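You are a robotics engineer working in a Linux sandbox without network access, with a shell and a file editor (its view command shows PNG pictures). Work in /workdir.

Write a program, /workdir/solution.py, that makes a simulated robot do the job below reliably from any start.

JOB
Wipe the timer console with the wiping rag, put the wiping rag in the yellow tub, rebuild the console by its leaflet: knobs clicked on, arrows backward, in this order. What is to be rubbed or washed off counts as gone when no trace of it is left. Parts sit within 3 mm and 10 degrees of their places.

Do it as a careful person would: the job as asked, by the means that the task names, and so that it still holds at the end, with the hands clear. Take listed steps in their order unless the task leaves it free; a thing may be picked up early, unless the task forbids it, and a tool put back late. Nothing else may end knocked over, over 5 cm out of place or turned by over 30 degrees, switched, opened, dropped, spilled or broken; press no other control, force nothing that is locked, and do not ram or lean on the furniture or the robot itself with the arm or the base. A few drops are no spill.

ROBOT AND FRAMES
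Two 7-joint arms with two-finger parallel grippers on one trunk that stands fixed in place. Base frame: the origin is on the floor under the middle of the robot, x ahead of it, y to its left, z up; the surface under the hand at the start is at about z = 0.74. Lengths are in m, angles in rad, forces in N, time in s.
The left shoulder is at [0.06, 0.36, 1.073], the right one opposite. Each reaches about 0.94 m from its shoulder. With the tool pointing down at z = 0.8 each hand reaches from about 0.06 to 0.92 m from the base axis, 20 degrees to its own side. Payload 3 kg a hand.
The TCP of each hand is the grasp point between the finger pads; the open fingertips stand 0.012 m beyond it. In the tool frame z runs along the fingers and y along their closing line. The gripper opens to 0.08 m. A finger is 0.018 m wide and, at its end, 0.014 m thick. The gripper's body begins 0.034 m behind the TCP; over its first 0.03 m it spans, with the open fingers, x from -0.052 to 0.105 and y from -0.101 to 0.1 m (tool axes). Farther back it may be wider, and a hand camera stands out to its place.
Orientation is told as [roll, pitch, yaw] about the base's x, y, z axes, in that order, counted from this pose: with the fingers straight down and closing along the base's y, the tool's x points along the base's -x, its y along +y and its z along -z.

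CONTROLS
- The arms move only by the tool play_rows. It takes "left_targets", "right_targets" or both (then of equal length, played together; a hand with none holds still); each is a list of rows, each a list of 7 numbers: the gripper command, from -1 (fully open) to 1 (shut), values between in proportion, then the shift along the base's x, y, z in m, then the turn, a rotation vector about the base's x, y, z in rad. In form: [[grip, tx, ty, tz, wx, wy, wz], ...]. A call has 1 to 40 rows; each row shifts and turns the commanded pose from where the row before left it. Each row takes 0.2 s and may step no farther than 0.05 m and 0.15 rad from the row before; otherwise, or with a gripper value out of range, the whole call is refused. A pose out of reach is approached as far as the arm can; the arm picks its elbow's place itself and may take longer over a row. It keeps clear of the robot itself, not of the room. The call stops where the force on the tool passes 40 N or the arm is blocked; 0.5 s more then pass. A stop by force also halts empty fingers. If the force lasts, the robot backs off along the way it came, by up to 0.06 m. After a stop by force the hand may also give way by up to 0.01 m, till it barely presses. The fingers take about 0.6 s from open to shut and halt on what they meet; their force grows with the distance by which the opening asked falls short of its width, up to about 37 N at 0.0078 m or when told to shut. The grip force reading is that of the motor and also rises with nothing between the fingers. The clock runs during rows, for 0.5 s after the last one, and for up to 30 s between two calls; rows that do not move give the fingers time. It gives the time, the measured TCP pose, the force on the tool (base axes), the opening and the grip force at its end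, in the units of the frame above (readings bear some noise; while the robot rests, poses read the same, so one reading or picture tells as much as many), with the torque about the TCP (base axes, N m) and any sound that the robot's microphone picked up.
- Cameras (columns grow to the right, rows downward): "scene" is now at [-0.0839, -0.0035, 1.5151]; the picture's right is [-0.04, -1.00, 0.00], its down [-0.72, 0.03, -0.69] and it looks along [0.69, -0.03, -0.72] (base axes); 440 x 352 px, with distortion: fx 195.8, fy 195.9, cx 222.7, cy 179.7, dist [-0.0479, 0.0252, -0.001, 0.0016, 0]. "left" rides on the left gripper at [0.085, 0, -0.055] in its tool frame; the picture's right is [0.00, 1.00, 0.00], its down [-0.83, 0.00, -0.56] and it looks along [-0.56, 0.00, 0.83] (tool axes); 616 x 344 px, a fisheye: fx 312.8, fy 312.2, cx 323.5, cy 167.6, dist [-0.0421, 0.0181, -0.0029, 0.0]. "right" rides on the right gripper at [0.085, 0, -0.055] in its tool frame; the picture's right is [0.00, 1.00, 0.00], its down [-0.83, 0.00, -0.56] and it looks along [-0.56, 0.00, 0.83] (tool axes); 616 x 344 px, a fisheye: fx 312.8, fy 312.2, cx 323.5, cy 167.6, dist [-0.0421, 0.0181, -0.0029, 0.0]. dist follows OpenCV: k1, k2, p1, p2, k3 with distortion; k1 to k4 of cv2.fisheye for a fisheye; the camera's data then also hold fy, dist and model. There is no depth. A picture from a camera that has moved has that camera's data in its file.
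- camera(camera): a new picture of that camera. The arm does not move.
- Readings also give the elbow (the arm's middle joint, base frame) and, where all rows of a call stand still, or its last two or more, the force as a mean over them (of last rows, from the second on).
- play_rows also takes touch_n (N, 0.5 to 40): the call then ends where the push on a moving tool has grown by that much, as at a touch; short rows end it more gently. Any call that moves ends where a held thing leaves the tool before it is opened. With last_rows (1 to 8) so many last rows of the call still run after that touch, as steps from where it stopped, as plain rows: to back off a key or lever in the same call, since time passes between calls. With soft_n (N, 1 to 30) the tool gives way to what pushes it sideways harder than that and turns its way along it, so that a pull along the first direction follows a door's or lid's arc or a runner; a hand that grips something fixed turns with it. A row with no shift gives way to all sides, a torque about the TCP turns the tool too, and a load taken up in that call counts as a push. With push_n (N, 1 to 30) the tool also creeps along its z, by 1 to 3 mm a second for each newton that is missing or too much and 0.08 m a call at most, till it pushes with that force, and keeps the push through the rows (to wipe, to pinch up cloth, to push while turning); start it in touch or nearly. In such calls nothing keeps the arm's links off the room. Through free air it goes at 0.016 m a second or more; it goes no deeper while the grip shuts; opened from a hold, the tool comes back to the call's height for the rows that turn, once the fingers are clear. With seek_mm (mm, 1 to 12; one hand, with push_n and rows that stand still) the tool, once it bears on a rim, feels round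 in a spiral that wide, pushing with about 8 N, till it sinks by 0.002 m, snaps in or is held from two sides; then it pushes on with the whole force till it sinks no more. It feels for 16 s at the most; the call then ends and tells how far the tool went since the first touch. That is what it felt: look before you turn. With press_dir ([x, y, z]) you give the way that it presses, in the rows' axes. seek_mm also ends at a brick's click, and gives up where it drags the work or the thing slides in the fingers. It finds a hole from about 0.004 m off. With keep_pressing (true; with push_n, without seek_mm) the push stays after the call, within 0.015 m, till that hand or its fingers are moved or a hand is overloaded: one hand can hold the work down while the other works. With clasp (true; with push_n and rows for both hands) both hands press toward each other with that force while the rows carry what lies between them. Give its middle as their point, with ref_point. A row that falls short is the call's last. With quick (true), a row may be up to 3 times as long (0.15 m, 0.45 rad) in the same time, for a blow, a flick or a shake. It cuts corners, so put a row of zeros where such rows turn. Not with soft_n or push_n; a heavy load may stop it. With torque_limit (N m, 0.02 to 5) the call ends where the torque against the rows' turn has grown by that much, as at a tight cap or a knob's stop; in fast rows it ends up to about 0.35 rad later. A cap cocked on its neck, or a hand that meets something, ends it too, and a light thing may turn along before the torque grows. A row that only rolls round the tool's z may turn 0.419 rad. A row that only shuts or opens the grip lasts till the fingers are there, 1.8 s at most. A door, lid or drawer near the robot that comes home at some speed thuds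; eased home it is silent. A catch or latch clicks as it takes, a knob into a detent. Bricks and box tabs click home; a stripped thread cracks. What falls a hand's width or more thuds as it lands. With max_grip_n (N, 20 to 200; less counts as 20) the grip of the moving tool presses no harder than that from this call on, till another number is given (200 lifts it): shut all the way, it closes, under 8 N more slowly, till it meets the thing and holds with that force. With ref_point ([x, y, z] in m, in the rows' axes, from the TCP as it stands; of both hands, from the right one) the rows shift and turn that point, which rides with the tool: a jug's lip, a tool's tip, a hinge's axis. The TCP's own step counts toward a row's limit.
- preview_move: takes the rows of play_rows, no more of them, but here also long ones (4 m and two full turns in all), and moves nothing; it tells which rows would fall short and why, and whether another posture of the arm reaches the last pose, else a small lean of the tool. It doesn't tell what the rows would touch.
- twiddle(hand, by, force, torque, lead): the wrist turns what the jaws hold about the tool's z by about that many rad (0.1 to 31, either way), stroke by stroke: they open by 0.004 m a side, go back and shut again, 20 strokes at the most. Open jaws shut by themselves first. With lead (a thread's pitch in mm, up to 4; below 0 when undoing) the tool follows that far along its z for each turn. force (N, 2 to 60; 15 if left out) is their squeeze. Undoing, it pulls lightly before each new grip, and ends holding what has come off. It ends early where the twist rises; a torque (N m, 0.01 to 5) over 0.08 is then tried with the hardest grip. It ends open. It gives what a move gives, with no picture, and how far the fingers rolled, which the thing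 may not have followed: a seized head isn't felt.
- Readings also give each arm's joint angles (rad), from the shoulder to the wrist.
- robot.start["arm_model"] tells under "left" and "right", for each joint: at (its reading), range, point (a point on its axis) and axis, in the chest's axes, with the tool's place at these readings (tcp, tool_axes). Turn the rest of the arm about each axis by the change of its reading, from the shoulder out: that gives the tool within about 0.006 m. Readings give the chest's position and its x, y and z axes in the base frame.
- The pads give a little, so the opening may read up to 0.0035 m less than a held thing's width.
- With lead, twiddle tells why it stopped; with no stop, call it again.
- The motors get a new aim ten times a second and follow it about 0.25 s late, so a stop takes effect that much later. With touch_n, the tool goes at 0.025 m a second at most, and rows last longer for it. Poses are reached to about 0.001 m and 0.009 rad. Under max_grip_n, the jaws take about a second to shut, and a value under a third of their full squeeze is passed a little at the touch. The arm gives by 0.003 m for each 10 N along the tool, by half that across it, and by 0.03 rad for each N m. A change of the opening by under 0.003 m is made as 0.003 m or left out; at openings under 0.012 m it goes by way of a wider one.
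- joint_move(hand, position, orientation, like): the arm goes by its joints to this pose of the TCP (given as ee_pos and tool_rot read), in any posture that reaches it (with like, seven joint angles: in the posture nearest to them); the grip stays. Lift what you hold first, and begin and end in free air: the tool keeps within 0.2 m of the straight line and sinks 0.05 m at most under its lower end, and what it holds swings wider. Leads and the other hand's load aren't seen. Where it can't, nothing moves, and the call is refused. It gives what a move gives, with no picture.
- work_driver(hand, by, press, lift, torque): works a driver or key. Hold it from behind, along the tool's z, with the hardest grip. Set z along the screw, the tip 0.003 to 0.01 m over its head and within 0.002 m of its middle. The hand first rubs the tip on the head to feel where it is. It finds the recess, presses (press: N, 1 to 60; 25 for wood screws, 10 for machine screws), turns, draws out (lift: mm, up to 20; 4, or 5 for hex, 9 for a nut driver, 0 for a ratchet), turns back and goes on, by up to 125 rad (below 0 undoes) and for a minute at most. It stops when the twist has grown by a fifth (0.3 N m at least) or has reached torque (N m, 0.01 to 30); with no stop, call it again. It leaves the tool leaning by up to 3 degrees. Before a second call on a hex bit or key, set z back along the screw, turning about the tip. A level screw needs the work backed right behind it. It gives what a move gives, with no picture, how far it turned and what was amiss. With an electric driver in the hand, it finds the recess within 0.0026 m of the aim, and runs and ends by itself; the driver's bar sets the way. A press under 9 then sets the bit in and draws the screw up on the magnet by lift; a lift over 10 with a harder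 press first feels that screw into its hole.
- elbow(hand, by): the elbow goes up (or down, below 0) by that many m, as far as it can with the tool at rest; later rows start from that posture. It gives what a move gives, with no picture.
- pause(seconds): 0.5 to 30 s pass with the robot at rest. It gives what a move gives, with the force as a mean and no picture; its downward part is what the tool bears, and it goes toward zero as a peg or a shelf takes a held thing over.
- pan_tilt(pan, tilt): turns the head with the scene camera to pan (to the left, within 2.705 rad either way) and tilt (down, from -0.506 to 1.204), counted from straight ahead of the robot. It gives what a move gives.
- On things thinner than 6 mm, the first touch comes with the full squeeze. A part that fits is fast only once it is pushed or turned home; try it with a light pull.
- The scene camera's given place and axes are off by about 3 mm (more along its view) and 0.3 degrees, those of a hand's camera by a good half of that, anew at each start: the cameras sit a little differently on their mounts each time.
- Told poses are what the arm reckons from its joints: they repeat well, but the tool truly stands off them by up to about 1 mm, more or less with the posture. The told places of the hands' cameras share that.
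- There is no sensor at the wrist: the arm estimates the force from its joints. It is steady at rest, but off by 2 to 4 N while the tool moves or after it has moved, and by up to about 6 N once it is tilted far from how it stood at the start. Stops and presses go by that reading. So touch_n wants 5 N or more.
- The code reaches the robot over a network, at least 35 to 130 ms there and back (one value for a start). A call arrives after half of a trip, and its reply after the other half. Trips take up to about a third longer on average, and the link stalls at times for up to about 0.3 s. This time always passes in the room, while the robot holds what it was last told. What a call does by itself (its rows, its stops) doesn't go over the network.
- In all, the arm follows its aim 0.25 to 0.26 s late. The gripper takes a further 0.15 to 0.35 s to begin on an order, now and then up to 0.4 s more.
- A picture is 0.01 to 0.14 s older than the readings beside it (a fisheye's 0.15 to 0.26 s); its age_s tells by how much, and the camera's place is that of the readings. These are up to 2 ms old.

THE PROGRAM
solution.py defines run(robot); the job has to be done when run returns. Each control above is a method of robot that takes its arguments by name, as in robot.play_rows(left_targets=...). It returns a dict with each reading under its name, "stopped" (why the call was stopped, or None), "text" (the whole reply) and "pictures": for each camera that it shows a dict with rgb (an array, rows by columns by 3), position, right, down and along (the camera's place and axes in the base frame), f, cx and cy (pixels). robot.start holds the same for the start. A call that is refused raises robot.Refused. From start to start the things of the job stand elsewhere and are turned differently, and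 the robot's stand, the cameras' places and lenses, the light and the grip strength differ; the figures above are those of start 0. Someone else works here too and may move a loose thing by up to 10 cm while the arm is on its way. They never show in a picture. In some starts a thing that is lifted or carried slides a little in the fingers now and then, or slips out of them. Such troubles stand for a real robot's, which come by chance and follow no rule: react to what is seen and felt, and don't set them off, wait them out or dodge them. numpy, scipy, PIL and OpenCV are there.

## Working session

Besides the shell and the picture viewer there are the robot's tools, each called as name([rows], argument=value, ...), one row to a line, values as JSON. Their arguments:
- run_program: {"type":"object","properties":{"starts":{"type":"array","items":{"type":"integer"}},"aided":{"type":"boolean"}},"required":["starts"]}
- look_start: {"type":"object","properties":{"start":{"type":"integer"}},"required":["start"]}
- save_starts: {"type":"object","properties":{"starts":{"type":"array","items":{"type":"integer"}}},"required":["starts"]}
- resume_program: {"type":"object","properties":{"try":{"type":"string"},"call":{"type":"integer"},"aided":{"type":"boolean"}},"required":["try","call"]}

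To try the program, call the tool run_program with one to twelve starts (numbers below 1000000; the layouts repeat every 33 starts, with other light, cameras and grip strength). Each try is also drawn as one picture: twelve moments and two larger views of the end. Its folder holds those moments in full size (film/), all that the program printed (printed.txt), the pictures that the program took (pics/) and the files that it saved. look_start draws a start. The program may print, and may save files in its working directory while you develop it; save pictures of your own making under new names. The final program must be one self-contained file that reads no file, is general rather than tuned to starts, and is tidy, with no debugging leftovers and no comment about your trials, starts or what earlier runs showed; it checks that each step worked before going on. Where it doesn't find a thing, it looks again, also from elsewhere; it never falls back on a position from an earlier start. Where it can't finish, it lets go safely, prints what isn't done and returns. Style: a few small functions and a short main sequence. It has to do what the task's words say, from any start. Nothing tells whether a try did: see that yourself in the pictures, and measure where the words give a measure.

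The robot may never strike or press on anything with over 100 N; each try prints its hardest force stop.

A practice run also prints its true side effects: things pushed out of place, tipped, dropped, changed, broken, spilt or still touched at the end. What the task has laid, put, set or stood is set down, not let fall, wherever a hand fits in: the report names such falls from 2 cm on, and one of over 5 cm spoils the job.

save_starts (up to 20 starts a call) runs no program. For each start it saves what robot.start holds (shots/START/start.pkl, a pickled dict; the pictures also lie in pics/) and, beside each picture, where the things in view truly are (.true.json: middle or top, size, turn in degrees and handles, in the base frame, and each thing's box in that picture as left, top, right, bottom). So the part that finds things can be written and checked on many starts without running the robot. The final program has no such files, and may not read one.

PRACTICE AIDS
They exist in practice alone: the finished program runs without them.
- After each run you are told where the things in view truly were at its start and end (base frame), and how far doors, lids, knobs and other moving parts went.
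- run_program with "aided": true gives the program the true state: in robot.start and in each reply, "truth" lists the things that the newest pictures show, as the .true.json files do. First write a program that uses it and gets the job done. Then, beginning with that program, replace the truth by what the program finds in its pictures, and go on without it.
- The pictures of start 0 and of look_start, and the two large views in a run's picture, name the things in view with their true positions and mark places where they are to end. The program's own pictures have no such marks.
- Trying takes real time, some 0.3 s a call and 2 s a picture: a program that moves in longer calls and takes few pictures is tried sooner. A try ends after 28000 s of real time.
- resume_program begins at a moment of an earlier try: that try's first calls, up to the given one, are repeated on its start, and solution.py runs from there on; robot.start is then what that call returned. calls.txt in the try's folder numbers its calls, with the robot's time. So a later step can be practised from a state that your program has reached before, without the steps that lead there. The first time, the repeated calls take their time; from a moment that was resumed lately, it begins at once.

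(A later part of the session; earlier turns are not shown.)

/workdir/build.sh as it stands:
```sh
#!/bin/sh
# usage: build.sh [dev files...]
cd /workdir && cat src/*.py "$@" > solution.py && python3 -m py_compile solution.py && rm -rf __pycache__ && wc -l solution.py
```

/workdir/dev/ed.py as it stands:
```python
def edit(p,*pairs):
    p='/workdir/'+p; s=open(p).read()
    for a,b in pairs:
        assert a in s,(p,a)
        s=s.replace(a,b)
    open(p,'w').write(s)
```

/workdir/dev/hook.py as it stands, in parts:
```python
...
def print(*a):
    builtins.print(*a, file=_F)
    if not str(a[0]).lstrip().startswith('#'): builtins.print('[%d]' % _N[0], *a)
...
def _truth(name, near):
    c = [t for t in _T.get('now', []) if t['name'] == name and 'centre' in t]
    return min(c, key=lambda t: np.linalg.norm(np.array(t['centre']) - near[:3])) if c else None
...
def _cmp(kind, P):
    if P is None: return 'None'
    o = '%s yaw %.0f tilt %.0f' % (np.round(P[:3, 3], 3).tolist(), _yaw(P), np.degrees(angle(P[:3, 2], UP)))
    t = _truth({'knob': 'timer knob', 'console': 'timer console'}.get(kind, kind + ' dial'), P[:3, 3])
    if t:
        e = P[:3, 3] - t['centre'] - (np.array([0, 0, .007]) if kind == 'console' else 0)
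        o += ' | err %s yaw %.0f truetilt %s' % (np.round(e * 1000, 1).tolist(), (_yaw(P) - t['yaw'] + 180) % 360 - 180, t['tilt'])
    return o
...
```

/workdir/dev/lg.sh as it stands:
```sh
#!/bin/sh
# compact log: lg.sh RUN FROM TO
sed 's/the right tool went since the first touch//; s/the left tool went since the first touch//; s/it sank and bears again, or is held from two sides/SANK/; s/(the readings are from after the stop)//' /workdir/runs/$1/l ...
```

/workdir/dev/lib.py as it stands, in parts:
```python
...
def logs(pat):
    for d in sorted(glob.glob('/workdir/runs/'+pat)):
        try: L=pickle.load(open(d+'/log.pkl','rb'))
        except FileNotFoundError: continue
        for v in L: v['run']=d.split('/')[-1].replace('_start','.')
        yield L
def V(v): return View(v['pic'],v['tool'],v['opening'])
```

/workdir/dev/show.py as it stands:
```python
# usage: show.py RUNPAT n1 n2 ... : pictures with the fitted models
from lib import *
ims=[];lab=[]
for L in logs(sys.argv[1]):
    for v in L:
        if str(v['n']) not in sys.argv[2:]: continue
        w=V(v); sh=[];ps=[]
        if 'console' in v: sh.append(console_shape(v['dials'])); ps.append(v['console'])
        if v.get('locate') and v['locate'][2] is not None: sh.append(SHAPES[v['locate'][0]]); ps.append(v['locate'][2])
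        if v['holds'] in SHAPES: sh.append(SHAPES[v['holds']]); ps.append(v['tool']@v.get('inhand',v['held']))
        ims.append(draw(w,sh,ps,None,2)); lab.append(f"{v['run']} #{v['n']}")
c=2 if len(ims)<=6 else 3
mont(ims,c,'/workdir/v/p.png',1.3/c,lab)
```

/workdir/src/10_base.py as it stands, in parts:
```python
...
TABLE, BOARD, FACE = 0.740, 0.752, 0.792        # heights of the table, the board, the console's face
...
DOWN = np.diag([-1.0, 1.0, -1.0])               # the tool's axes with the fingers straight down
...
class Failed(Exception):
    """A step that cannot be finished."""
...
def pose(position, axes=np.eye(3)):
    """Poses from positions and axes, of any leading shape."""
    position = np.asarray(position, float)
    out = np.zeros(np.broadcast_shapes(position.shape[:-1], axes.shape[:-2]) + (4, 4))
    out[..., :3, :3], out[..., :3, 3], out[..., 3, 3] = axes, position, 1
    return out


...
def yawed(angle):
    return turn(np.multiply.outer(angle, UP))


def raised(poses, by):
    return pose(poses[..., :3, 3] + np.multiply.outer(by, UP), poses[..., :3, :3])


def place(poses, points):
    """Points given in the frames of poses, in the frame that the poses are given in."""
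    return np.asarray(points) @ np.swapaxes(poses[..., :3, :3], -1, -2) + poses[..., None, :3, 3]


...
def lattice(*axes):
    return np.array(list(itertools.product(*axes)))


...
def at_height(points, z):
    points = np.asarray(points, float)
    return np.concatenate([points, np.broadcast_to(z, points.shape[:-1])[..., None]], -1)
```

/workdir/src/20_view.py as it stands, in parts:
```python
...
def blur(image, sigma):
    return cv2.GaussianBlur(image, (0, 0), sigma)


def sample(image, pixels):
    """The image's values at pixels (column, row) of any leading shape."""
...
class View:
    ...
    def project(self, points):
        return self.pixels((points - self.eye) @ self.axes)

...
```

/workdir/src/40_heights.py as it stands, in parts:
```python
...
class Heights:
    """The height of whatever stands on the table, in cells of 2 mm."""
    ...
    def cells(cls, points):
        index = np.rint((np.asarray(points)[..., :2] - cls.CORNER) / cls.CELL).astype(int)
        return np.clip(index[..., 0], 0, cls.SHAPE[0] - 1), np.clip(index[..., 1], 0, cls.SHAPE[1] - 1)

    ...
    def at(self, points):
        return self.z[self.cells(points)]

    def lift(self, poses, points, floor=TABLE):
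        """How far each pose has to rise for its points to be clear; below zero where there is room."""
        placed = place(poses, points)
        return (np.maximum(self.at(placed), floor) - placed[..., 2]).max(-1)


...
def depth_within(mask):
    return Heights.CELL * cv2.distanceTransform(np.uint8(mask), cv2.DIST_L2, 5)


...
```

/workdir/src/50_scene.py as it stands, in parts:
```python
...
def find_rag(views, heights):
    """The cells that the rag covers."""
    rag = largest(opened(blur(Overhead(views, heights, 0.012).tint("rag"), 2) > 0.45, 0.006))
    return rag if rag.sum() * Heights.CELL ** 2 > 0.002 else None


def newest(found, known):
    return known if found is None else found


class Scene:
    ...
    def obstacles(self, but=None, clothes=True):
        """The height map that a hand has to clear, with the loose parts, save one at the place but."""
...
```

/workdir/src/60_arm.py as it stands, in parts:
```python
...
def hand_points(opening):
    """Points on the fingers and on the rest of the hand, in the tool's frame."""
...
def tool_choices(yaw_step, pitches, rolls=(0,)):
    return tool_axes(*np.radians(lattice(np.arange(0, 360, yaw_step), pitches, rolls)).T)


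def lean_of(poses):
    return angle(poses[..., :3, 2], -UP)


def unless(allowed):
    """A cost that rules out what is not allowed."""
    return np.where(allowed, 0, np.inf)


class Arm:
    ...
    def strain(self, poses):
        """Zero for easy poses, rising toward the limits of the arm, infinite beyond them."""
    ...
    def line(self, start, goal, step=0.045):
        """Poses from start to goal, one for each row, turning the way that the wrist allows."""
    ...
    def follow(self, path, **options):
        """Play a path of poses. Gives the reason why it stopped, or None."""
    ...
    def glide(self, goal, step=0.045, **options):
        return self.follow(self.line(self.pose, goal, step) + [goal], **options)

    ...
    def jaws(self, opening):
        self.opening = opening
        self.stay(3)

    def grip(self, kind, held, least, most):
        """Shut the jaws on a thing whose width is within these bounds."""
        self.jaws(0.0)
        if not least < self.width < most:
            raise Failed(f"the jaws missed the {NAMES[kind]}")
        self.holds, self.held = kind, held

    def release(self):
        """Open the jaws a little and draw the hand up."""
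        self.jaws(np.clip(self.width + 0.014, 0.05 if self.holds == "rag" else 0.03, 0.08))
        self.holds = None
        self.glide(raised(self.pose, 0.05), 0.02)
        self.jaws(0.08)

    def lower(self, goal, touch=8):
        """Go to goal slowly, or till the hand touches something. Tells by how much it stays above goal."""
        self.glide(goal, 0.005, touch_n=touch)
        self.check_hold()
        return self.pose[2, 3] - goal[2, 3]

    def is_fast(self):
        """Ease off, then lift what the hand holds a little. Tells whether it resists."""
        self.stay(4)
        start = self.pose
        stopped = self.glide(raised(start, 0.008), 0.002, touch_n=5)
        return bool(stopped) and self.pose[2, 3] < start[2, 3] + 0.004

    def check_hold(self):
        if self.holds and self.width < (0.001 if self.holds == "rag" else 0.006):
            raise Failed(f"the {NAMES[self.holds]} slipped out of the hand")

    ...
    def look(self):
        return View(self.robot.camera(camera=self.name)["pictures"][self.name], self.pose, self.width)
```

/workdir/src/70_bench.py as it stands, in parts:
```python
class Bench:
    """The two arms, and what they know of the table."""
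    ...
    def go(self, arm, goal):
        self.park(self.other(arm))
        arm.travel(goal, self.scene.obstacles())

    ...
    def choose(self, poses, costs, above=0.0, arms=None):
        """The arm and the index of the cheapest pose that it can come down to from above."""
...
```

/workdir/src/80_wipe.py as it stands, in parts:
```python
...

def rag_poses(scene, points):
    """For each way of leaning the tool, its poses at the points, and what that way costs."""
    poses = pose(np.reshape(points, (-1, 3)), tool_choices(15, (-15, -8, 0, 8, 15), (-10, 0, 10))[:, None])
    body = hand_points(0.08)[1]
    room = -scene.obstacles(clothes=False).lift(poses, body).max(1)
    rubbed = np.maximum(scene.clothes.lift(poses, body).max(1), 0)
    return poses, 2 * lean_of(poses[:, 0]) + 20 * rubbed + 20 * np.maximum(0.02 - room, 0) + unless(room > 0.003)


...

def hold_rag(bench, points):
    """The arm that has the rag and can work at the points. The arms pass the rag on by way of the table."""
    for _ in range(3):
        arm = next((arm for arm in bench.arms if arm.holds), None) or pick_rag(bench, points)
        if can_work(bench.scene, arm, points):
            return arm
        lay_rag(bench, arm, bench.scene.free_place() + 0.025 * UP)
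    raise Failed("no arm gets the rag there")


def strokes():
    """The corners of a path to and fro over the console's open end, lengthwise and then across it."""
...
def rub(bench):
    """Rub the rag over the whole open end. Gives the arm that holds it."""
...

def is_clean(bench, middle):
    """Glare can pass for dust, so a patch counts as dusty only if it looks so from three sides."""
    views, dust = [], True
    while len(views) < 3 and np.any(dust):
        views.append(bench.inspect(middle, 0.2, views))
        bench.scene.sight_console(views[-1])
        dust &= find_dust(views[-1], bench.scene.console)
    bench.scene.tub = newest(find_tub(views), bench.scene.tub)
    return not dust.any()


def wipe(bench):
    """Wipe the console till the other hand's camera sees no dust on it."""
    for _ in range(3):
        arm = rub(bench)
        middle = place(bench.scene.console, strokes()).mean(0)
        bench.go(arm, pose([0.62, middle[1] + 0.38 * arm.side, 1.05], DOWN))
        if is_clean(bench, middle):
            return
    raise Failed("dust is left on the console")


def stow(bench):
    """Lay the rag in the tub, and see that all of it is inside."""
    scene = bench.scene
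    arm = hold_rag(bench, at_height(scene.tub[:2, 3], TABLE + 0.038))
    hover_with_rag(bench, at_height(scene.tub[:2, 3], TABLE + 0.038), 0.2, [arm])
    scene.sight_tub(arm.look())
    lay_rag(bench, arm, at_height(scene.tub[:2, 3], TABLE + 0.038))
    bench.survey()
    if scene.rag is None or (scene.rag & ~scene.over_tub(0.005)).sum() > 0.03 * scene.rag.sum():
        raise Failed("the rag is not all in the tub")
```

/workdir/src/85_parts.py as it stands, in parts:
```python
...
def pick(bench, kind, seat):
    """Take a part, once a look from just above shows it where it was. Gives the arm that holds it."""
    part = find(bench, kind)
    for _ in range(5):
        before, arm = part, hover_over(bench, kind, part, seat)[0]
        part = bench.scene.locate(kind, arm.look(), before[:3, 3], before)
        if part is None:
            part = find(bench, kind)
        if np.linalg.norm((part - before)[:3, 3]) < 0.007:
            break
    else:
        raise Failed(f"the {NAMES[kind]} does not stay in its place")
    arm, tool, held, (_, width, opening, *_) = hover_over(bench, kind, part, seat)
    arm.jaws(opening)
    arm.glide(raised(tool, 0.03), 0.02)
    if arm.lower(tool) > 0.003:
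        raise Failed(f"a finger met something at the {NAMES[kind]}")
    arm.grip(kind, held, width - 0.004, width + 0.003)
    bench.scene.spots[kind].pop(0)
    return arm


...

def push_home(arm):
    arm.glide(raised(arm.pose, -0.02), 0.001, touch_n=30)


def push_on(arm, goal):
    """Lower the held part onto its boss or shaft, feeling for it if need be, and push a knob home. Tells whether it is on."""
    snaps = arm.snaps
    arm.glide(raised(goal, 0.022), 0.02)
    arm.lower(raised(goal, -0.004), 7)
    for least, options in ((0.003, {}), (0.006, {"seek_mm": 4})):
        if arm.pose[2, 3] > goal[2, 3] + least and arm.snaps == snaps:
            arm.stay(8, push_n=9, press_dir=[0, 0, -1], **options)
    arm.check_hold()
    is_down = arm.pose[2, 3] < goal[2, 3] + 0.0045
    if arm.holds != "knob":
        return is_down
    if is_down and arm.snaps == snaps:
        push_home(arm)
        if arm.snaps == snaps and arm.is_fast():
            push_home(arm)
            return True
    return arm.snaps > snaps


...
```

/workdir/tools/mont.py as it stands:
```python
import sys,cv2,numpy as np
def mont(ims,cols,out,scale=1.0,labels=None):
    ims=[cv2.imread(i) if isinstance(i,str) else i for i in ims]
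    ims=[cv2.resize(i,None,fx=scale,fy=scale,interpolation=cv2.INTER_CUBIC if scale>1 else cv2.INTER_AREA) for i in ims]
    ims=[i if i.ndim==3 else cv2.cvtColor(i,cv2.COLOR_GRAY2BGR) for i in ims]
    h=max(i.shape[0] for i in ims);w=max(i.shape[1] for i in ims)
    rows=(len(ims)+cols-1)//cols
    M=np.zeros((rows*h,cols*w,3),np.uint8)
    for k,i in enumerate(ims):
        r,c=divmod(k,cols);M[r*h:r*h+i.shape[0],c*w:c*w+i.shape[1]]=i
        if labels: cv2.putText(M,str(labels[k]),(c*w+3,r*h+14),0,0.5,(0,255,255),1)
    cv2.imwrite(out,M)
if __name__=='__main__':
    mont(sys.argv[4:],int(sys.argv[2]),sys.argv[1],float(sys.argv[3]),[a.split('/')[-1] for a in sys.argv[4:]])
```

View /workdir/runs/017_start109/film.png

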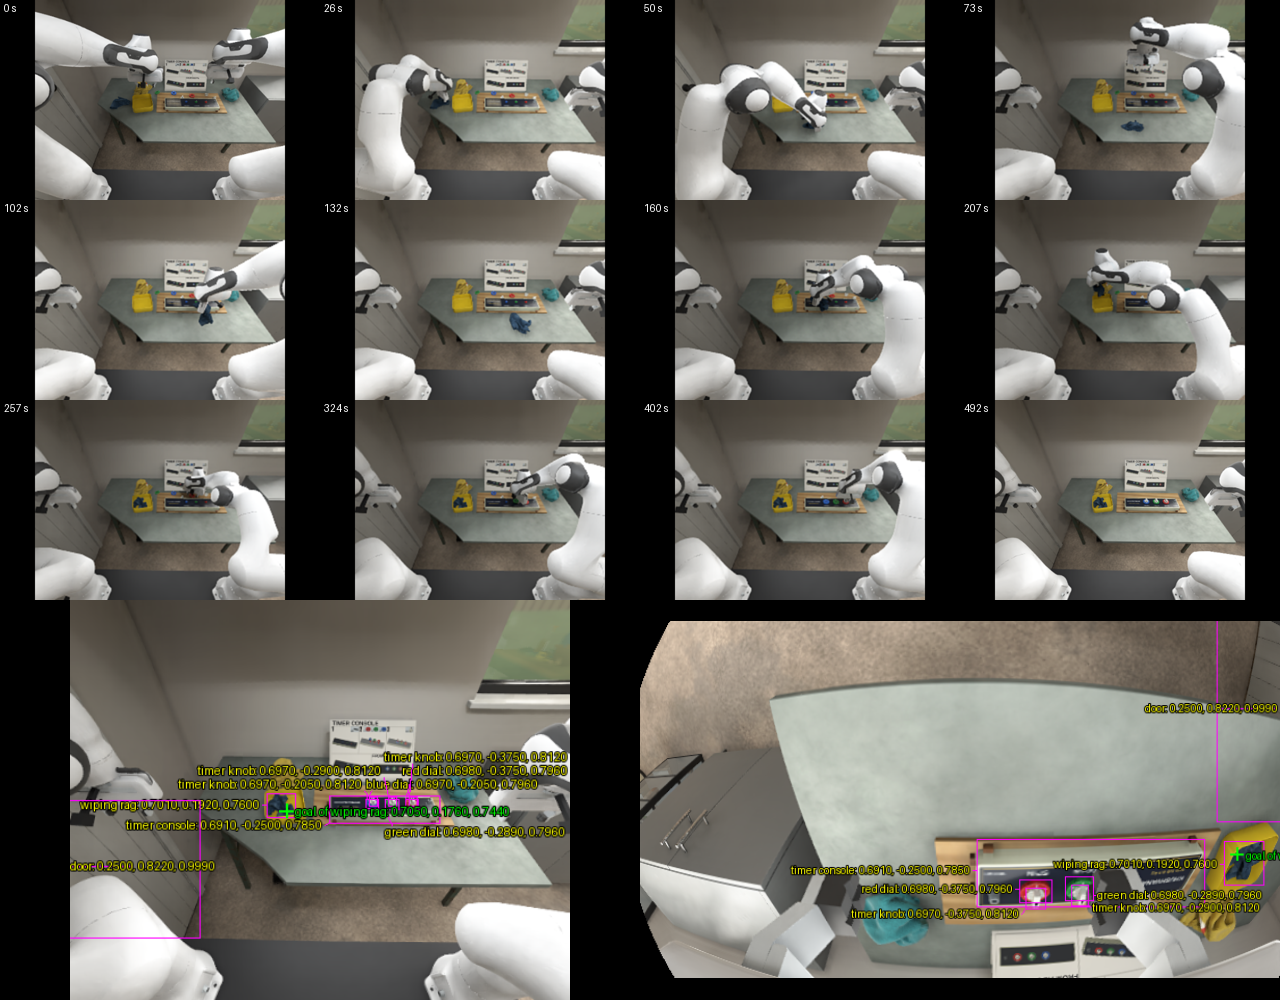

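```bash
cd /workdir; dev/lg.sh 017_start100 118 360 185 | grep -v " console \| tub " | sed 's/{.touch_n.: \([0-9]*\)}/T\1/; s/truetilt/tt/' | tail -n +2
```

```text
#123 locate knob [-0.032, 0.141] [0.724, -0.43, 0.763] yaw -90 tilt 0 | err [2.5, 2.4, -0.0] yaw 1 tt 0
#126 locate knob [0.152, 0.152] [0.724, -0.43, 0.763] yaw -92 tilt 0 | err [3.1, 1.9, -0.0] yaw -1 tt 0
 #131 t228 r T8 [0.7245, -0.4295, 0.7715] F [2.0, 0.4, 3.2] w 0.044 
#132 GRIP right knob [0.7244, -0.4295, 0.7715] yaw -1 pitch -0 roll 0 w 0.0115 slant -0
#134 in_hand knob [0.1] moved [0.4, 1.3, -0.9] [0.591, -0.322, 0.873] yaw -91 tilt 1 | err [2.1, 2.2, 1.1] yaw -1 tt 1
#134 aim red [0.5995, -0.3258, 0.8201] yaw 0 pitch -1 roll -0
 #136 t234 r T7 [0.5995, -0.3266, 0.8304] F [0.6, -1.5, 1.6] w 0.0115 TOUCH
 #137 t237 r {'push_n': 9} [0.5995, -0.326, 0.8263] F [0.3, 1.6, 1.0] w 0.0115 
 #138 t247 r {'push_n': 9, 'seek_mm': 4} [0.598, -0.324, 0.8224] F [3.1, -1.6, -2.1] w 0.0115 SANK : [-0.0017, 0.0016, 0.0003]
 #139 t250 r T30 [0.5985, -0.3246, 0.8209] F [2.9, -1.1, -0.5] w 0.0115 TOUCH heard: snap
#143 seated knob red True [0.383, 0.17] [0.598, -0.324, 0.812] yaw -90 tilt 0 | err [2.9, 1.2, -0.0] yaw 0 tt 0
#146 locate knob [0.172] [0.774, -0.371, 0.763] yaw 172 tilt 0 | err [0.5, 1.9, -0.0] yaw 1 tt 0
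#149 locate knob [0.136, 0.135] [0.777, -0.372, 0.763] yaw 174 tilt 0 | err [3.0, 0.7, -0.0] yaw 3 tt 0
 #154 t268 r T8 [0.777, -0.3724, 0.7722] F [1.6, 0.9, 2.3] w 0.0459 
#155 GRIP right knob [0.777, -0.3722, 0.7721] yaw -6 pitch -0 roll 0 w 0.0303 slant 0
 #156 t272 r {} [0.7481, -0.3504, 0.8513] F [2.7, -0.5, 0.9] w 0.0 the held thing left the tool
mount: the knob slipped out of the hand
#170 survey True [0.59, -0.199, 0.792] yaw -90 tilt 0 | err [1.5, 1.1, 0.0] yaw -0 tt 0 {'red': [[0.6, -0.32]], 'green': [[0.6, -0.24]], 'blue': [[0.6, -0.15]], 'knob': [[0.81, -0
#174 locate knob [0.063, 0.094] [0.811, -0.376, 0.752] yaw -77 tilt 113 | err [1.3, 2.3, 0.3] yaw -3 tt 113
#177 locate knob [0.081, 0.032, 0.082, 0.051, 0.084, -0.009, 0.01] [0.814, -0.378, 0.752] yaw -84 tilt 111 | err [3.6, -0.4, 0.5] yaw -10 tt 113
 #182 t317 r T8 [0.8075, -0.3764, 0.7677] F [0.6, -1.9, 3.1] w 0.0477 TOUCH
mount: a finger met something at the knob
#196 survey True [0.591, -0.2, 0.792] yaw -90 tilt 0 | err [1.7, 0.5, 0.0] yaw -0 tt 0 {'red': [[0.6, -0.32]], 'green': [[0.6, -0.24]], 'blue': [[0.6, -0.15]], 'knob': [[0.81, -0.
#200 locate knob [0.057, 0.106, -0.003, 0.011] [0.815, -0.376, 0.751] yaw 126 tilt 122 | err [2.0, 2.7, -0.4] yaw 180 tt 122
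#203 locate knob [0.097, 0.042, 0.096, -0.007, 0.006] [0.816, -0.378, 0.751] yaw 125 tilt 122 | err [2.8, 0.6, -0.4] yaw 179 tt 122
 #207 t360 r T8 [0.8092, -0.3758, 0.7662] F [2.1, -0.8, 1.3] w 0.0477 TOUCH
mount: a finger met something at the knob
#221 survey True [0.591, -0.2, 0.792] yaw -90 tilt 0 | err [2.4, -0.0, 0.0] yaw -0 tt 0 {'red': [[0.6, -0.32]], 'green': [[0.6, -0.24]], 'blue': [[0.6, -0.15]], 'knob': [[0.81, -0
#225 locate knob [0.056, 0.104] [0.815, -0.375, 0.751] yaw 126 tilt 123 | err [2.0, 4.0, -0.1] yaw 180 tt 122
#228 locate knob [0.099, 0.051] [0.816, -0.379, 0.751] yaw 126 tilt 122 | err [2.9, -0.1, -0.3] yaw 180 tt 122
 #233 t401 r T8 [0.8075, -0.3769, 0.7614] F [-0.5, 1.1, 3.5] w 0.0477 
#234 GRIP right knob [0.8078, -0.3764, 0.7623] yaw -24 pitch 10 roll 10 w 0.0314 slant -112
#234 aim green None
 #238 t412 r T6 [0.4122, -0.1856, 0.7594] F [3.1, -2.7, 0.6] w 0.0314 TOUCH
#241 SET DOWN [0.4123, -0.1853, 0.8095] yaw 135 pitch -25 roll 0 tilt 87
#244 locate knob [0.045, 0.111] [0.392, -0.156, 0.751] yaw 121 tilt 123 | err [-0.2, 2.8, -0.3] yaw -1 tt 122
#248 locate knob [0.034, 0.006, 0.013, 0.026, 0.038] None
#251 locate knob [0.051, 0.1] [0.393, -0.16, 0.751] yaw 122 tilt 122 | err [0.9, -1.0, -0.3] yaw 0 tt 122
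 #256 t446 l T8 [0.3965, -0.1658, 0.7556] F [1.8, 0.6, 2.2] w 0.0481 
#257 GRIP left knob [0.3966, -0.1657, 0.7557] yaw -57 pitch -25 roll 0 w 0.0311 slant 97
#257 aim green None
 #261 t456 l T6 [0.4002, -0.1813, 0.7544] F [1.8, 0.8, 1.8] w 0.0318 TOUCH
#264 SET DOWN [0.4005, -0.181, 0.8043] yaw -120 pitch 45 roll -0 tilt 52
#267 locate knob [0.057, 0.097, 0.049, 0.097, -0.024, -0.006] [0.414, -0.172, 0.751] yaw 56 tilt 122 | err [1.4, -1.3, -0.4] yaw -1 tt 122
#270 locate knob [0.055, 0.042, 0.061, 0.048, 0.061] [0.415, -0.171, 0.751] yaw 58 tilt 122 | err [2.5, 0.2, -0.3] yaw 1 tt 122
 #275 t477 l T8 [0.4124, -0.1758, 0.7556] F [2.4, 2.8, 1.6] w 0.0477 
#276 GRIP left knob [0.4125, -0.1761, 0.7558] yaw -122 pitch -25 roll 0 w 0.0311 slant 97
#276 aim green None
 #280 t486 l T6 [0.3998, -0.1822, 0.7561] F [1.8, 1.3, 3.2] w 0.0311 TOUCH
#283 SET DOWN [0.4003, -0.1817, 0.806] yaw -120 pitch 45 roll 0 tilt 52
#286 locate knob [0.169] [0.402, -0.187, 0.751] yaw -119 tilt 0 | err [1.3, -1.4, 0.0] yaw -1 tt 0
#291 locate knob [0.147, 0.147] [0.404, -0.187, 0.751] yaw -119 tilt 0 | err [2.8, -1.2, 0.0] yaw -1 tt 0
 #295 t507 r T8 [0.4033, -0.1876, 0.7594] F [0.8, 1.0, 2.1] w 0.044 
#296 GRIP right knob [0.4033, -0.1875, 0.7595] yaw -29 pitch -0 roll 0 w 0.0115 slant 0
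 #297 t510 r {} [0.5136, -0.2168, 0.8661] F [0.6, -0.9, 0.7] w 0.0 the held thing left the tool heard: thud
mount: the knob slipped out of the hand
#311 survey True [0.591, -0.199, 0.792] yaw -90 tilt 0 | err [1.5, 0.7, 0.0] yaw -0 tt 0 {'red': [[0.6, -0.32]], 'green': [[0.6, -0.24]], 'blue': [[0.6, -0.15]], 'knob': [[0.44, -
#315 locate knob [0.045, 0.099, -0.0, -0.007] [0.441, -0.223, 0.751] yaw 116 tilt 122 | err [1.5, 3.1, -0.3] yaw -0 tt 122
#318 locate knob [0.073, 0.056, 0.07] [0.435, -0.225, 0.751] yaw 114 tilt 121 | err [-3.6, 1.4, -0.1] yaw -2 tt 122
 #323 t552 r T8 [0.4318, -0.2177, 0.7621] F [1.2, 1.6, 3.4] w 0.0481 
#324 GRIP right knob [0.4318, -0.2176, 0.7622] yaw 114 pitch -18 roll -10 w 0.0311 slant 103
#324 aim green None
 #328 t561 r T6 [0.3995, -0.0866, 0.755] F [-0.5, 0.6, 1.5] w 0.0311 TOUCH
#331 SET DOWN [0.4, -0.0868, 0.8048] yaw 105 pitch 45 roll -0 tilt 58
#334 locate knob [0.172] [0.398, -0.079, 0.751] yaw -84 tilt 0 | err [-0.4, 2.1, 0.0] yaw 1 tt 0
#337 locate knob [0.158, 0.158] [0.401, -0.079, 0.751] yaw -86 tilt 0 | err [3.2, 1.9, 0.0] yaw -1 tt 0
 #342 t579 r T8 [0.4005, -0.0795, 0.7594] F [-0.7, -0.8, 1.8] w 0.044 
#343 GRIP right knob [0.4004, -0.0795, 0.7594] yaw 4 pitch 0 roll 0 w 0.0115 slant 0
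#345 in_hand knob [0.088] moved [0.9, 1.8, 2.5] [0.596, -0.237, 0.869] yaw -90 tilt 1 | err [1.4, 1.9, 1.5] yaw -0 tt 3
#345 aim green [0.5988, -0.2399, 0.8235] yaw -0 pitch 1 roll 0
 #347 t586 r T7 [0.5986, -0.24, 0.8342] F [0.3, -1.8, 0.1] w 0.0111 TOUCH
 #348 t589 r {'push_n': 9} [0.5986, -0.2399, 0.8262] F [-1.6, -2.0, 9.0] w 0.0111 
 #349 t592 r T30 [0.5992, -0.2401, 0.8248] F [-3.0, -2.4, 4.6] w 0.0111 the force on the tool passed its limit at 41 N  heard: snap
#353 seated knob green True [0.426, 0.183] [0.599, -0.239, 0.812] yaw -90 tilt 0 | err [2.1, 1.3, -0.0] yaw -0 tt 0
#356 locate knob [0.144] [0.765, -0.123, 0.763] yaw -92 tilt 0 | err [0.3, 2.7, -0.0] yaw 1 tt 0
#359 locate knob [0.166, 0.095] [0.768, -0.125, 0.763] yaw -92 tilt 0 | err [3.3, 0.7, -0.0] yaw 1 tt 0
Done.
calls 416 pictures 81 lowest elbow 1.114 cpu 72
```

```bash
cd /workdir/dev; python3 show.py 017_start100 177 203 228 248; python3 - <<'E'
from lib import *
for L in logs('017_start100'):
    for v in L:
        if v['n'] in (177,203,228):
            print(v['n'],np.round(v['tool'][:3,3],4), np.round(Rotation.from_matrix(v['tool'][:3,:3]@DOWN).as_euler('ZXY',degrees=True)), [(t['name'],t.get('centre'),t.get('size')) for t in v['truth'] if t['name'] in ('timer knob','console leaflet','console parts board')])
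E
```

```text
177 [ 0.8026 -0.3735  0.8067] [-17.   0.   0.] [('timer knob', [0.765, -0.126, 0.763], [0.032, 0.032, 0.022]), ('timer knob', [0.81, -0.378, 0.752], [0.032, 0.032, 0.022]), ('timer knob', [0.595, -0.325, 0.812], [0.032, 0.032, 0.022]), ('console leaflet', [0.929, -0.217, 0.873], [0.42, 0.193, 0.265]), ('console parts board', [0.645, -0.2, 0.753], [0.6, 0.26, 0.026])]
203 [ 0.8073 -0.3742  0.8104] [-25.  10.  10.] [('timer knob', [0.765, -0.126, 0.763], [0.032, 0.032, 0.022]), ('timer knob', [0.813, -0.379, 0.751], [0.032, 0.032, 0.022]), ('timer knob', [0.595, -0.325, 0.812], [0.032, 0.032, 0.022]), ('console leaflet', [0.931, -0.217, 0.873], [0.42, 0.193, 0.265]), ('console parts board', [0.645, -0.2, 0.753], [0.6, 0.26, 0.026])]
228 [ 0.8068 -0.3727  0.8103] [-24.  10.  10.] [('timer knob', [0.765, -0.126, 0.763], [0.032, 0.032, 0.022]), ('timer knob', [0.813, -0.379, 0.751], [0.032, 0.032, 0.022]), ('timer knob', [0.595, -0.325, 0.812], [0.032, 0.032, 0.022]), ('console leaflet', [0.933, -0.217, 0.873], [0.42, 0.193, 0.265]), ('console parts board', [0.645, -0.2, 0.753], [0.6, 0.26, 0.026])]
```

View /workdir/v/p.png

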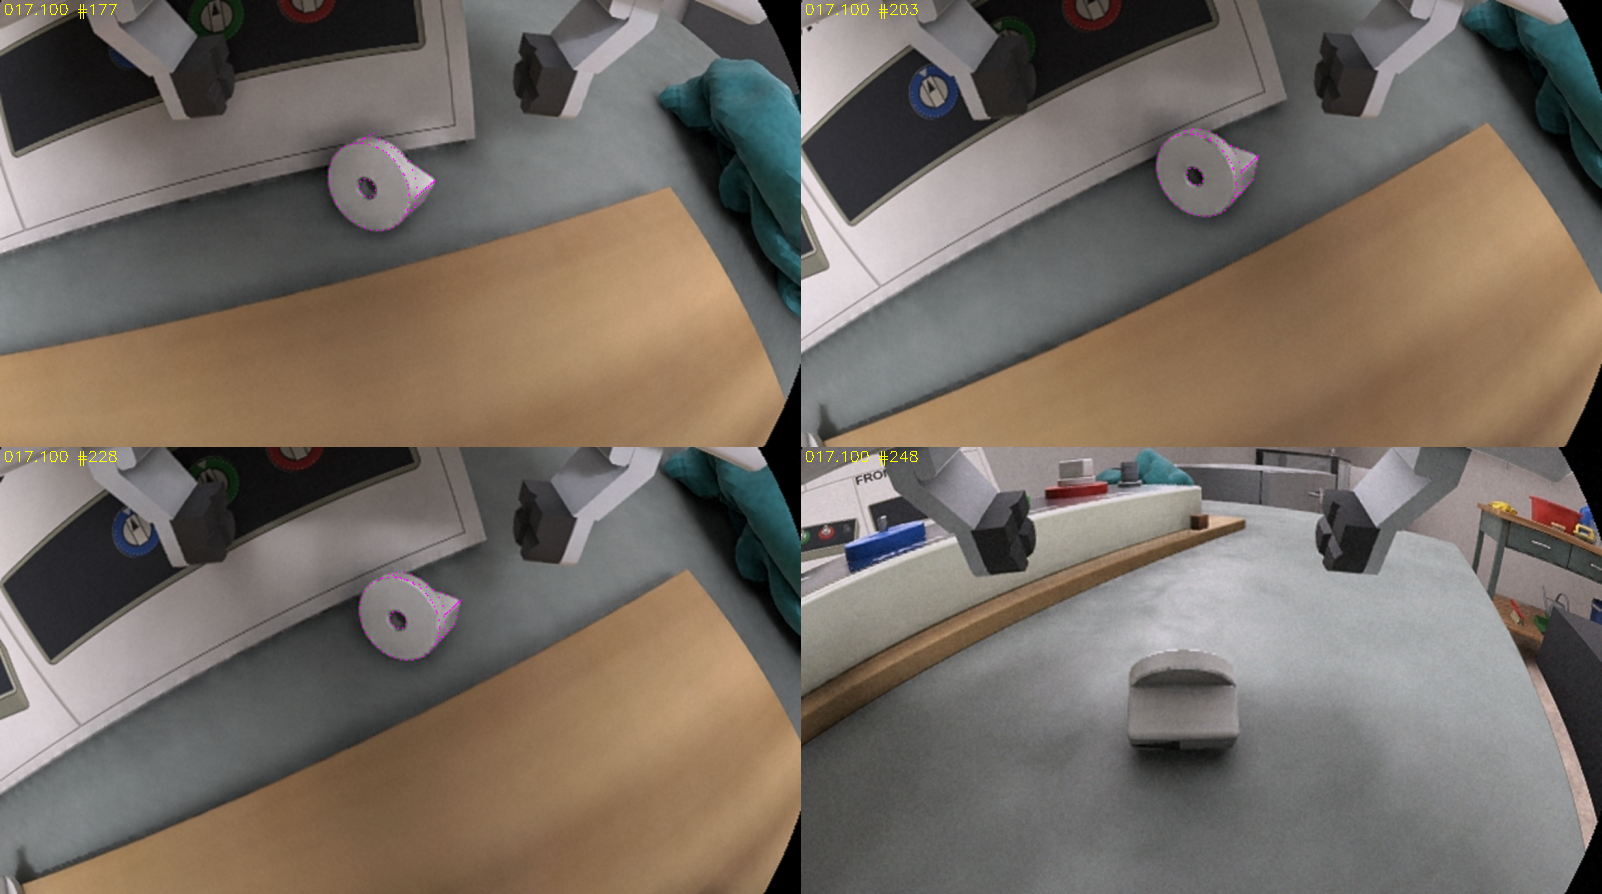

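```bash
cd /workdir; cat > dev/t_pivot.py <<'E'

def _kn(L, tag):
    L.look(); p = L.pose[:3, 3]; t = _truth('timer knob', p); print(tag, np.round(p, 4), t and (t['centre'], t['tilt']))
def _main(robot):
    b = Bench(robot); R, L = b.arms; L.opening = 0.0; L.holds = 'knob'
    _kn(L, 'start')
    for touch in (10, 14, 20):
        L.glide(raised(L.pose, -0.01), 0.002, touch_n=touch); _kn(L, touch)
    L.jaws(L.width + 0.014); _kn(L, 'open')
    L.glide(raised(L.pose, 0.05), 0.02); _kn(L, 'up')
E
./build.sh dev/hook.py dev/t_pivot.py
```

```text
1339 solution.py
```

resume_program(try="runs/017_start100", call=261, aided=true)

```text
start 100: the program ran to its end; ended at 464 s after 11 calls; force stops 0; side effects: none; picture: runs/022_start100/film.png
truly, at the start (base frame, m): wiping rag middle [0.62, 0.422, 0.756], its own corners [[0.69, 0.397, 0.742], [0.693, 0.475, 0.755], [0.551, 0.444, 0.741], [0.644, 0.431, 0.76]], 23% lying open; timer console middle [0.59, -0.2, 0.785], turned -90.0 degrees; rag tub top [0.601, 0.211, 0.744], turned -94.0 degrees; blue dial middle [0.751, -0.033, 0.756], turned -167.0 degrees; green dial middle [0.757, 0.108, 0.754], turned 71.0 degrees; red dial middle [0.707, -0.154, 0.756], turned -91.0 degrees; timer knob middle [0.765, -0.126, 0.763], turned -93.0 degrees; timer knob middle [0.774, -0.373, 0.763], turned 171.0 degrees; timer knob middle [0.773, -0.463, 0.763], turned -92.0 degrees; console parts board middle [0.645, -0.2, 0.753], turned -90.0 degrees; yellow tub middle [0.601, 0.211, 0.767], turned -94.0 degrees; console leaflet middle [0.929, -0.217, 0.873], turned -92.0 degrees
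truly, at the end (base frame, m): wiping rag middle [0.613, 0.218, 0.764], its own corners [[0.65, 0.158, 0.745], [0.677, 0.233, 0.759], [0.626, 0.238, 0.745], [0.63, 0.216, 0.792]], 20% lying open; timer console middle [0.589, -0.2, 0.785], turned -90.0 degrees; blue dial middle [0.595, -0.154, 0.796], turned -90.0 degrees; green dial middle [0.596, -0.24, 0.796], turned -90.0 degrees; red dial middle [0.596, -0.325, 0.796], turned -90.0 degrees; timer knob middle [0.765, -0.126, 0.763], turned -93.0 degrees; timer knob middle [0.409, -0.173, 0.751], turned 56.0 degrees; timer knob middle [0.595, -0.325, 0.812], turned -90.0 degrees; console parts board middle [0.645, -0.2, 0.753], turned -90.0 degrees; yellow tub middle [0.601, 0.211, 0.767], turned -94.0 degrees
truly, parts that move: door turns from 0 (shut) to 100 (open) degrees: 0 at the start, 0 to 0 on the way, 0 at the end
[1] start [ 0.4003 -0.1812  0.7544] ([0.405, -0.175, 0.756], 112)
[3] 10 [ 0.4003 -0.1812  0.7544] ([0.405, -0.175, 0.756], 112)
[5] 14 [ 0.4002 -0.1813  0.7544] ([0.405, -0.175, 0.756], 112)
[7] 20 [ 0.4001 -0.1814  0.7543] ([0.405, -0.175, 0.756], 112)
[9] open [ 0.4001 -0.1814  0.7544] ([0.409, -0.173, 0.751], 122)
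[11] up [ 0.4005 -0.1814  0.8047] ([0.409, -0.173, 0.751], 122)
[11] calls 11 pictures 6 lowest elbow 1.1379 cpu 1
```

```bash
cd /workdir/dev; python3 - <<'E'
from lib import *
ims=[];lab=[]
for pat,ns in (('017_start100',(251,270)),('022_*',(1,9))):
  for L in logs(pat):
    for v in L:
        if v['n'] in ns:
            ims.append(v['pic']['rgb'][::-1,::-1,::-1].copy()); lab.append(f"{v['run']} #{v['n']} w{v['opening']}")
mont(ims,2,'/workdir/v/p.png',1.3,lab)
E
```

```text
(no output)
```

View /workdir/v/p.png

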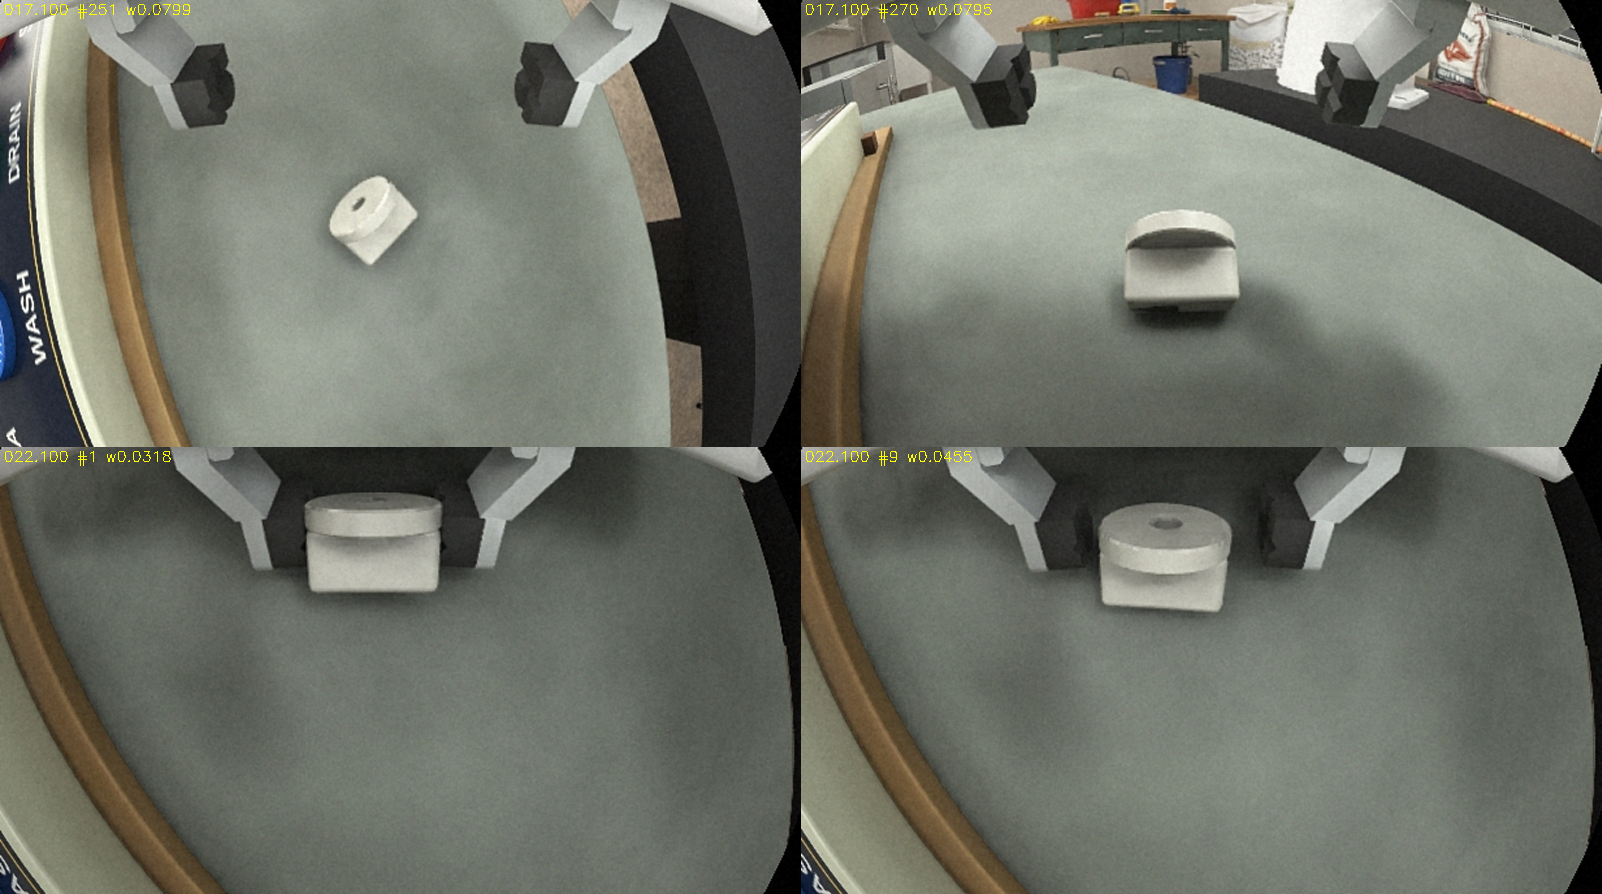

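```bash
cd /workdir; cat dev/ed.py; python3 - <<'E'
import sys; sys.path.insert(0,'dev')
from ed import edit
s=open('src/80_wipe.py').read()
a=s.index('def rag_poses'); b=s.index('def hold_rag')
new='''RAG_AXES = tool_choices(15, (-15, -8, 0, 8, 15), (-10, 0, 10))[:, None]


def rag_costs(scene, poses):
    """What speaks against poses for work with the rag: a lean, and little room round the hand's body."""
    body = hand_points(0.08)[1]
    room, rubbed = -scene.obstacles(clothes=False).lift(poses, body), np.maximum(scene.clothes.lift(poses, body), 0)
    return 2 * lean_of(poses) + 20 * rubbed + 20 * np.maximum(0.02 - room, 0) + unless(room > 0.003)


def ways_to_work(scene, arm, points):
    """For each way of leaning the tool, its pose at the first of the points, and the cost of reaching them all."""
    poses = pose(np.reshape(points, (-1, 3)), RAG_AXES)
    return poses[:, 0], rag_costs(scene, poses).max(1) + 0.5 * arm.strain(poses).max(1)


def can_work(scene, arm, points):
    return ways_to_work(scene, arm, points)[1].min() < np.inf


def hover_with_rag(bench, arm, points, above):
    """Bring the hand over the first of the points, turned so that it reaches them all. Gives its pose there."""
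    poses, costs = ways_to_work(bench.scene, arm, points)
    goal = poses[bench.choose(poses, costs, above, [arm])[1]]
    bench.go(arm, raised(goal, above))
    return goal


def rag_grasps(scene):
    """Tool poses over the rag, and their costs. The best are deep within it and have nothing rigid between the jaws."""
    if scene.rag is None:
        raise Failed("the rag is not to be seen")
    depth = blur(depth_within(scene.rag), 8)
    spots = Heights.XY[::5, ::5][depth[::5, ::5] > 0.4 * depth.max()]
    poses, heights = pose(at_height(spots, TABLE), RAG_AXES).reshape(-1, 4, 4), scene.obstacles(clothes=False)
    sweep = lattice((-0.012, 0.012), np.linspace(-0.056, 0.056, 20), [0.012])
    poses = raised(poses, np.maximum(heights.lift(poses, sweep), heights.lift(poses, hand_points(0.08)[1]) + 0.005))
    gap = poses[:, 2, 3] - scene.heights().at(poses[:, :3, 3])
    return poses, rag_costs(scene, poses) + 100 * (depth.max() - depth[Heights.cells(poses[:, :3, 3])]) + 60 * gap


def pick_rag(bench, points):
    """Take the rag by its middle, if may be with an arm that can work at the points. Gives that arm."""
    scene, before = bench.scene, None
    unfit = np.array([[3 * (not can_work(scene, arm, points))] for arm in bench.arms])
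    for _ in range(5):
        poses, costs = rag_grasps(scene)
        arm, index = bench.choose(poses, costs + unfit, 0.12)
        goal = poses[index]
        bench.go(arm, raised(goal, 0.12))
        if before is not None and np.linalg.norm((goal - before)[:2, 3]) < 0.025:
            break
        before, scene.rag = goal, find_rag([arm.look()], scene.heights())
    arm.glide(raised(goal, 0.045), 0.02)
    if arm.lower(goal, 6) > 0.03:
        raise Failed("something is in the way over the rag")
    arm.grip("rag", np.eye(4), 0.0015, 0.05)
    return arm


def shed_rag(arm):
    """Rise from the rag. A fold of it can stay hooked over a finger; that is twisted and shaken off."""
    low = arm.pose
    twisted = [low @ pose([0, 0, 0], yawed(by)) for by in (1.2, -1.2)]
    for number in range(6):
        arm.glide(raised(low, 0.1), 0.02)
        if not rag_clings(arm.look()):
            return
        arm.glide(low, 0.02)
        if number % 2:
            arm.follow([raised(low, 0.1), low] * 3 + [low], quick=True)
        else:
            for goal in twisted:
                if arm.strain(goal) < 1:
                    arm.glide(goal)
            arm.glide(low)


def lay_rag(bench, arm, point):
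    goal = hover_with_rag(bench, arm, point, 0.17)
    arm.glide(raised(goal, 0.04), 0.015)
    arm.lower(goal, 6)
    arm.release()
    shed_rag(arm)
    bench.scene.rag = np.linalg.norm(Heights.XY - point[:2], axis=-1) < 0.05


'''
s=s[:a]+new+s[b:]
a=s.index('def rub'); b=s.index('def is_clean')
s=s[:a]+'''def rub(bench, arm, corners):
    """Rub the rag along the corners. Tells whether it got to their end; it may run up against one of its folds."""
    goal = hover_with_rag(bench, arm, np.r_[[corners.mean(0)], corners], 0.17)
    arm.glide(raised(goal, 0.03), 0.015)
    if not 0.001 < arm.lower(raised(goal, -0.012), 6) < 0.035:
        raise Failed("the rag does not bear on the console")
    ends = [arm.pose, *pose(corners + arm.pose[:3, 3] - goal[:3, 3], goal[:3, :3])]
    path = [p for number, (a, b) in enumerate(zip(ends, ends[1:])) for p in arm.line(a, b, 0.012 if number > 1 else 0.007)]
    stopped = arm.follow([arm.pose] * 4 + path, push_n=6, press_dir=[0, 0, -1])
    arm.check_hold()
    return not stopped


'''+s[b:]
a=s.index('def wipe'); b=s.index('def stow')
s=s[:a]+'''def wipe(bench):
    """Wipe the console till the other hand's camera sees no dust on it."""
    for _ in range(4):
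        corners = place(bench.scene.console, strokes())
        arm, middle = hold_rag(bench, corners), corners.mean(0)
        if rub(bench, arm, corners):
            bench.go(arm, pose([0.62, middle[1] + 0.38 * arm.side, 1.05], DOWN))
            if is_clean(bench, middle):
                return
    raise Failed("dust is left on the console")


'''+s[b:]
s=s.replace("hover_with_rag(bench, at_height(scene.tub[:2, 3], TABLE + 0.038), 0.2, [arm])","hover_with_rag(bench, arm, at_height(scene.tub[:2, 3], TABLE + 0.038), 0.2)")
open('src/80_wipe.py','w').write(s)
edit('src/50_scene.py',('def newest(','''def rag_clings(view):
    """Whether the rag hangs from one of the open fingers."""
    below = np.array([place(view.tool, lattice((-0.005, 0.005), side * np.linspace(0.03, 0.044, 4), (0.005, 0.015, 0.025)))
                      for side in (-1, 1)])
    return sample(view.tints["rag"], view.project(below)).mean(1).max() > 0.4


def newest('''))
edit('src/85_parts.py',('''def push_home(arm):
    arm.glide(raised(arm.pose, -0.02), 0.001, touch_n=30)
''','''def push_home(arm, force):
    """Push slowly till the push has grown by that force."""
    arm.glide(raised(arm.pose, -0.02), 0.001, touch_n=force)
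'''),('''    if is_down and arm.snaps == snaps:
        push_home(arm)
        if arm.snaps == snaps and arm.is_fast():
            push_home(arm)
            return True
''','''    for force in (20, 32):
        if is_down and arm.snaps == snaps:
            push_home(arm, force)
    if is_down and arm.snaps == snaps and arm.is_fast():
        push_home(arm, 32)
        return True
'''),("    for _ in range(5):\n        arm = pick(","    for _ in range(6):\n        arm = pick("))
edit('src/90_run.py',("range(5)","range(8)"))
E
cd dev; python3 - <<'E'
from lib import *
for pat in ('018_*','019_*','020_*','021_*','017_start106'):
  for L in logs(pat):
    for v in L:
        if v['opening']<0.07 or (pat[2]=='7' and v['n'] not in (44,46)): continue
        view=V(v)
        below = np.array([place(view.tool, lattice((-0.005, 0.005), side * np.linspace(0.03, 0.044, 4), (0.005, 0.015, 0.025))) for side in (-1, 1)])
        px=view.project(below); hsv=cv2.cvtColor(blur(view.image,.7),cv2.COLOR_RGB2HSV)
        print(v['run'],v['n'],sample(view.tints['rag'],px).mean(1).round(2),np.median(sample(hsv,px),1).round(2).tolist(),[t.get('top_z') for t in v['truth'] if t['name']=='wiping rag'])
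E
```

```text
def edit(p,*pairs):
    p='/workdir/'+p; s=open(p).read()
    for a,b in pairs:
        assert a in s,(p,a)
        s=s.replace(a,b)
    open(p,'w').write(s)
018.106 2 [0.62 0.  ] [[213.3300018310547, 0.550000011920929, 0.12999999523162842], [63.20000076293945, 0.029999999329447746, 0.5099999904632568]] [0.939]
018.106 10 [0.62 0.  ] [[213.91000366210938, 0.5400000214576721, 0.14000000059604645], [60.869998931884766, 0.05000000074505806, 0.5]] [0.938]
019.106 4 [0.69 0.  ] [[213.8000030517578, 0.5, 0.15000000596046448], [62.52000045776367, 0.019999999552965164, 0.5699999928474426]] [0.939]
019.106 8 [0. 0.] [[28.1299991607666, 0.41999998688697815, 0.4399999976158142], [55.599998474121094, 0.029999999329447746, 0.5099999904632568]] [0.801]
020.106 6 [0. 0.] [[29.020000457763672, 0.41999998688697815, 0.46000000834465027], [55.43000030517578, 0.029999999329447746, 0.5600000023841858]] [0.791]
021.107 3 [1. 0.] [[213.7899932861328, 0.5299999713897705, 0.15000000596046448], [58.790000915527344, 0.05000000074505806, 0.41999998688697815]] [0.943]
021.107 7 [0. 0.] [[29.68000030517578, 0.41999998688697815, 0.3700000047683716], [54.400001525878906, 0.05000000074505806, 0.4699999988079071]] [0.812]
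017.106 44 [0.94 0.  ] [[214.36000061035156, 0.47999998927116394, 0.3499999940395355], [116.9000015258789, 0.029999999329447746, 0.27000001072883606]] [1.13]
017.106 46 [0.91 0.  ] [[214.02000427246094, 0.49000000953674316, 0.33000001311302185], [111.5, 0.019999999552965164, 0.28999999165534973]] [1.13]
```

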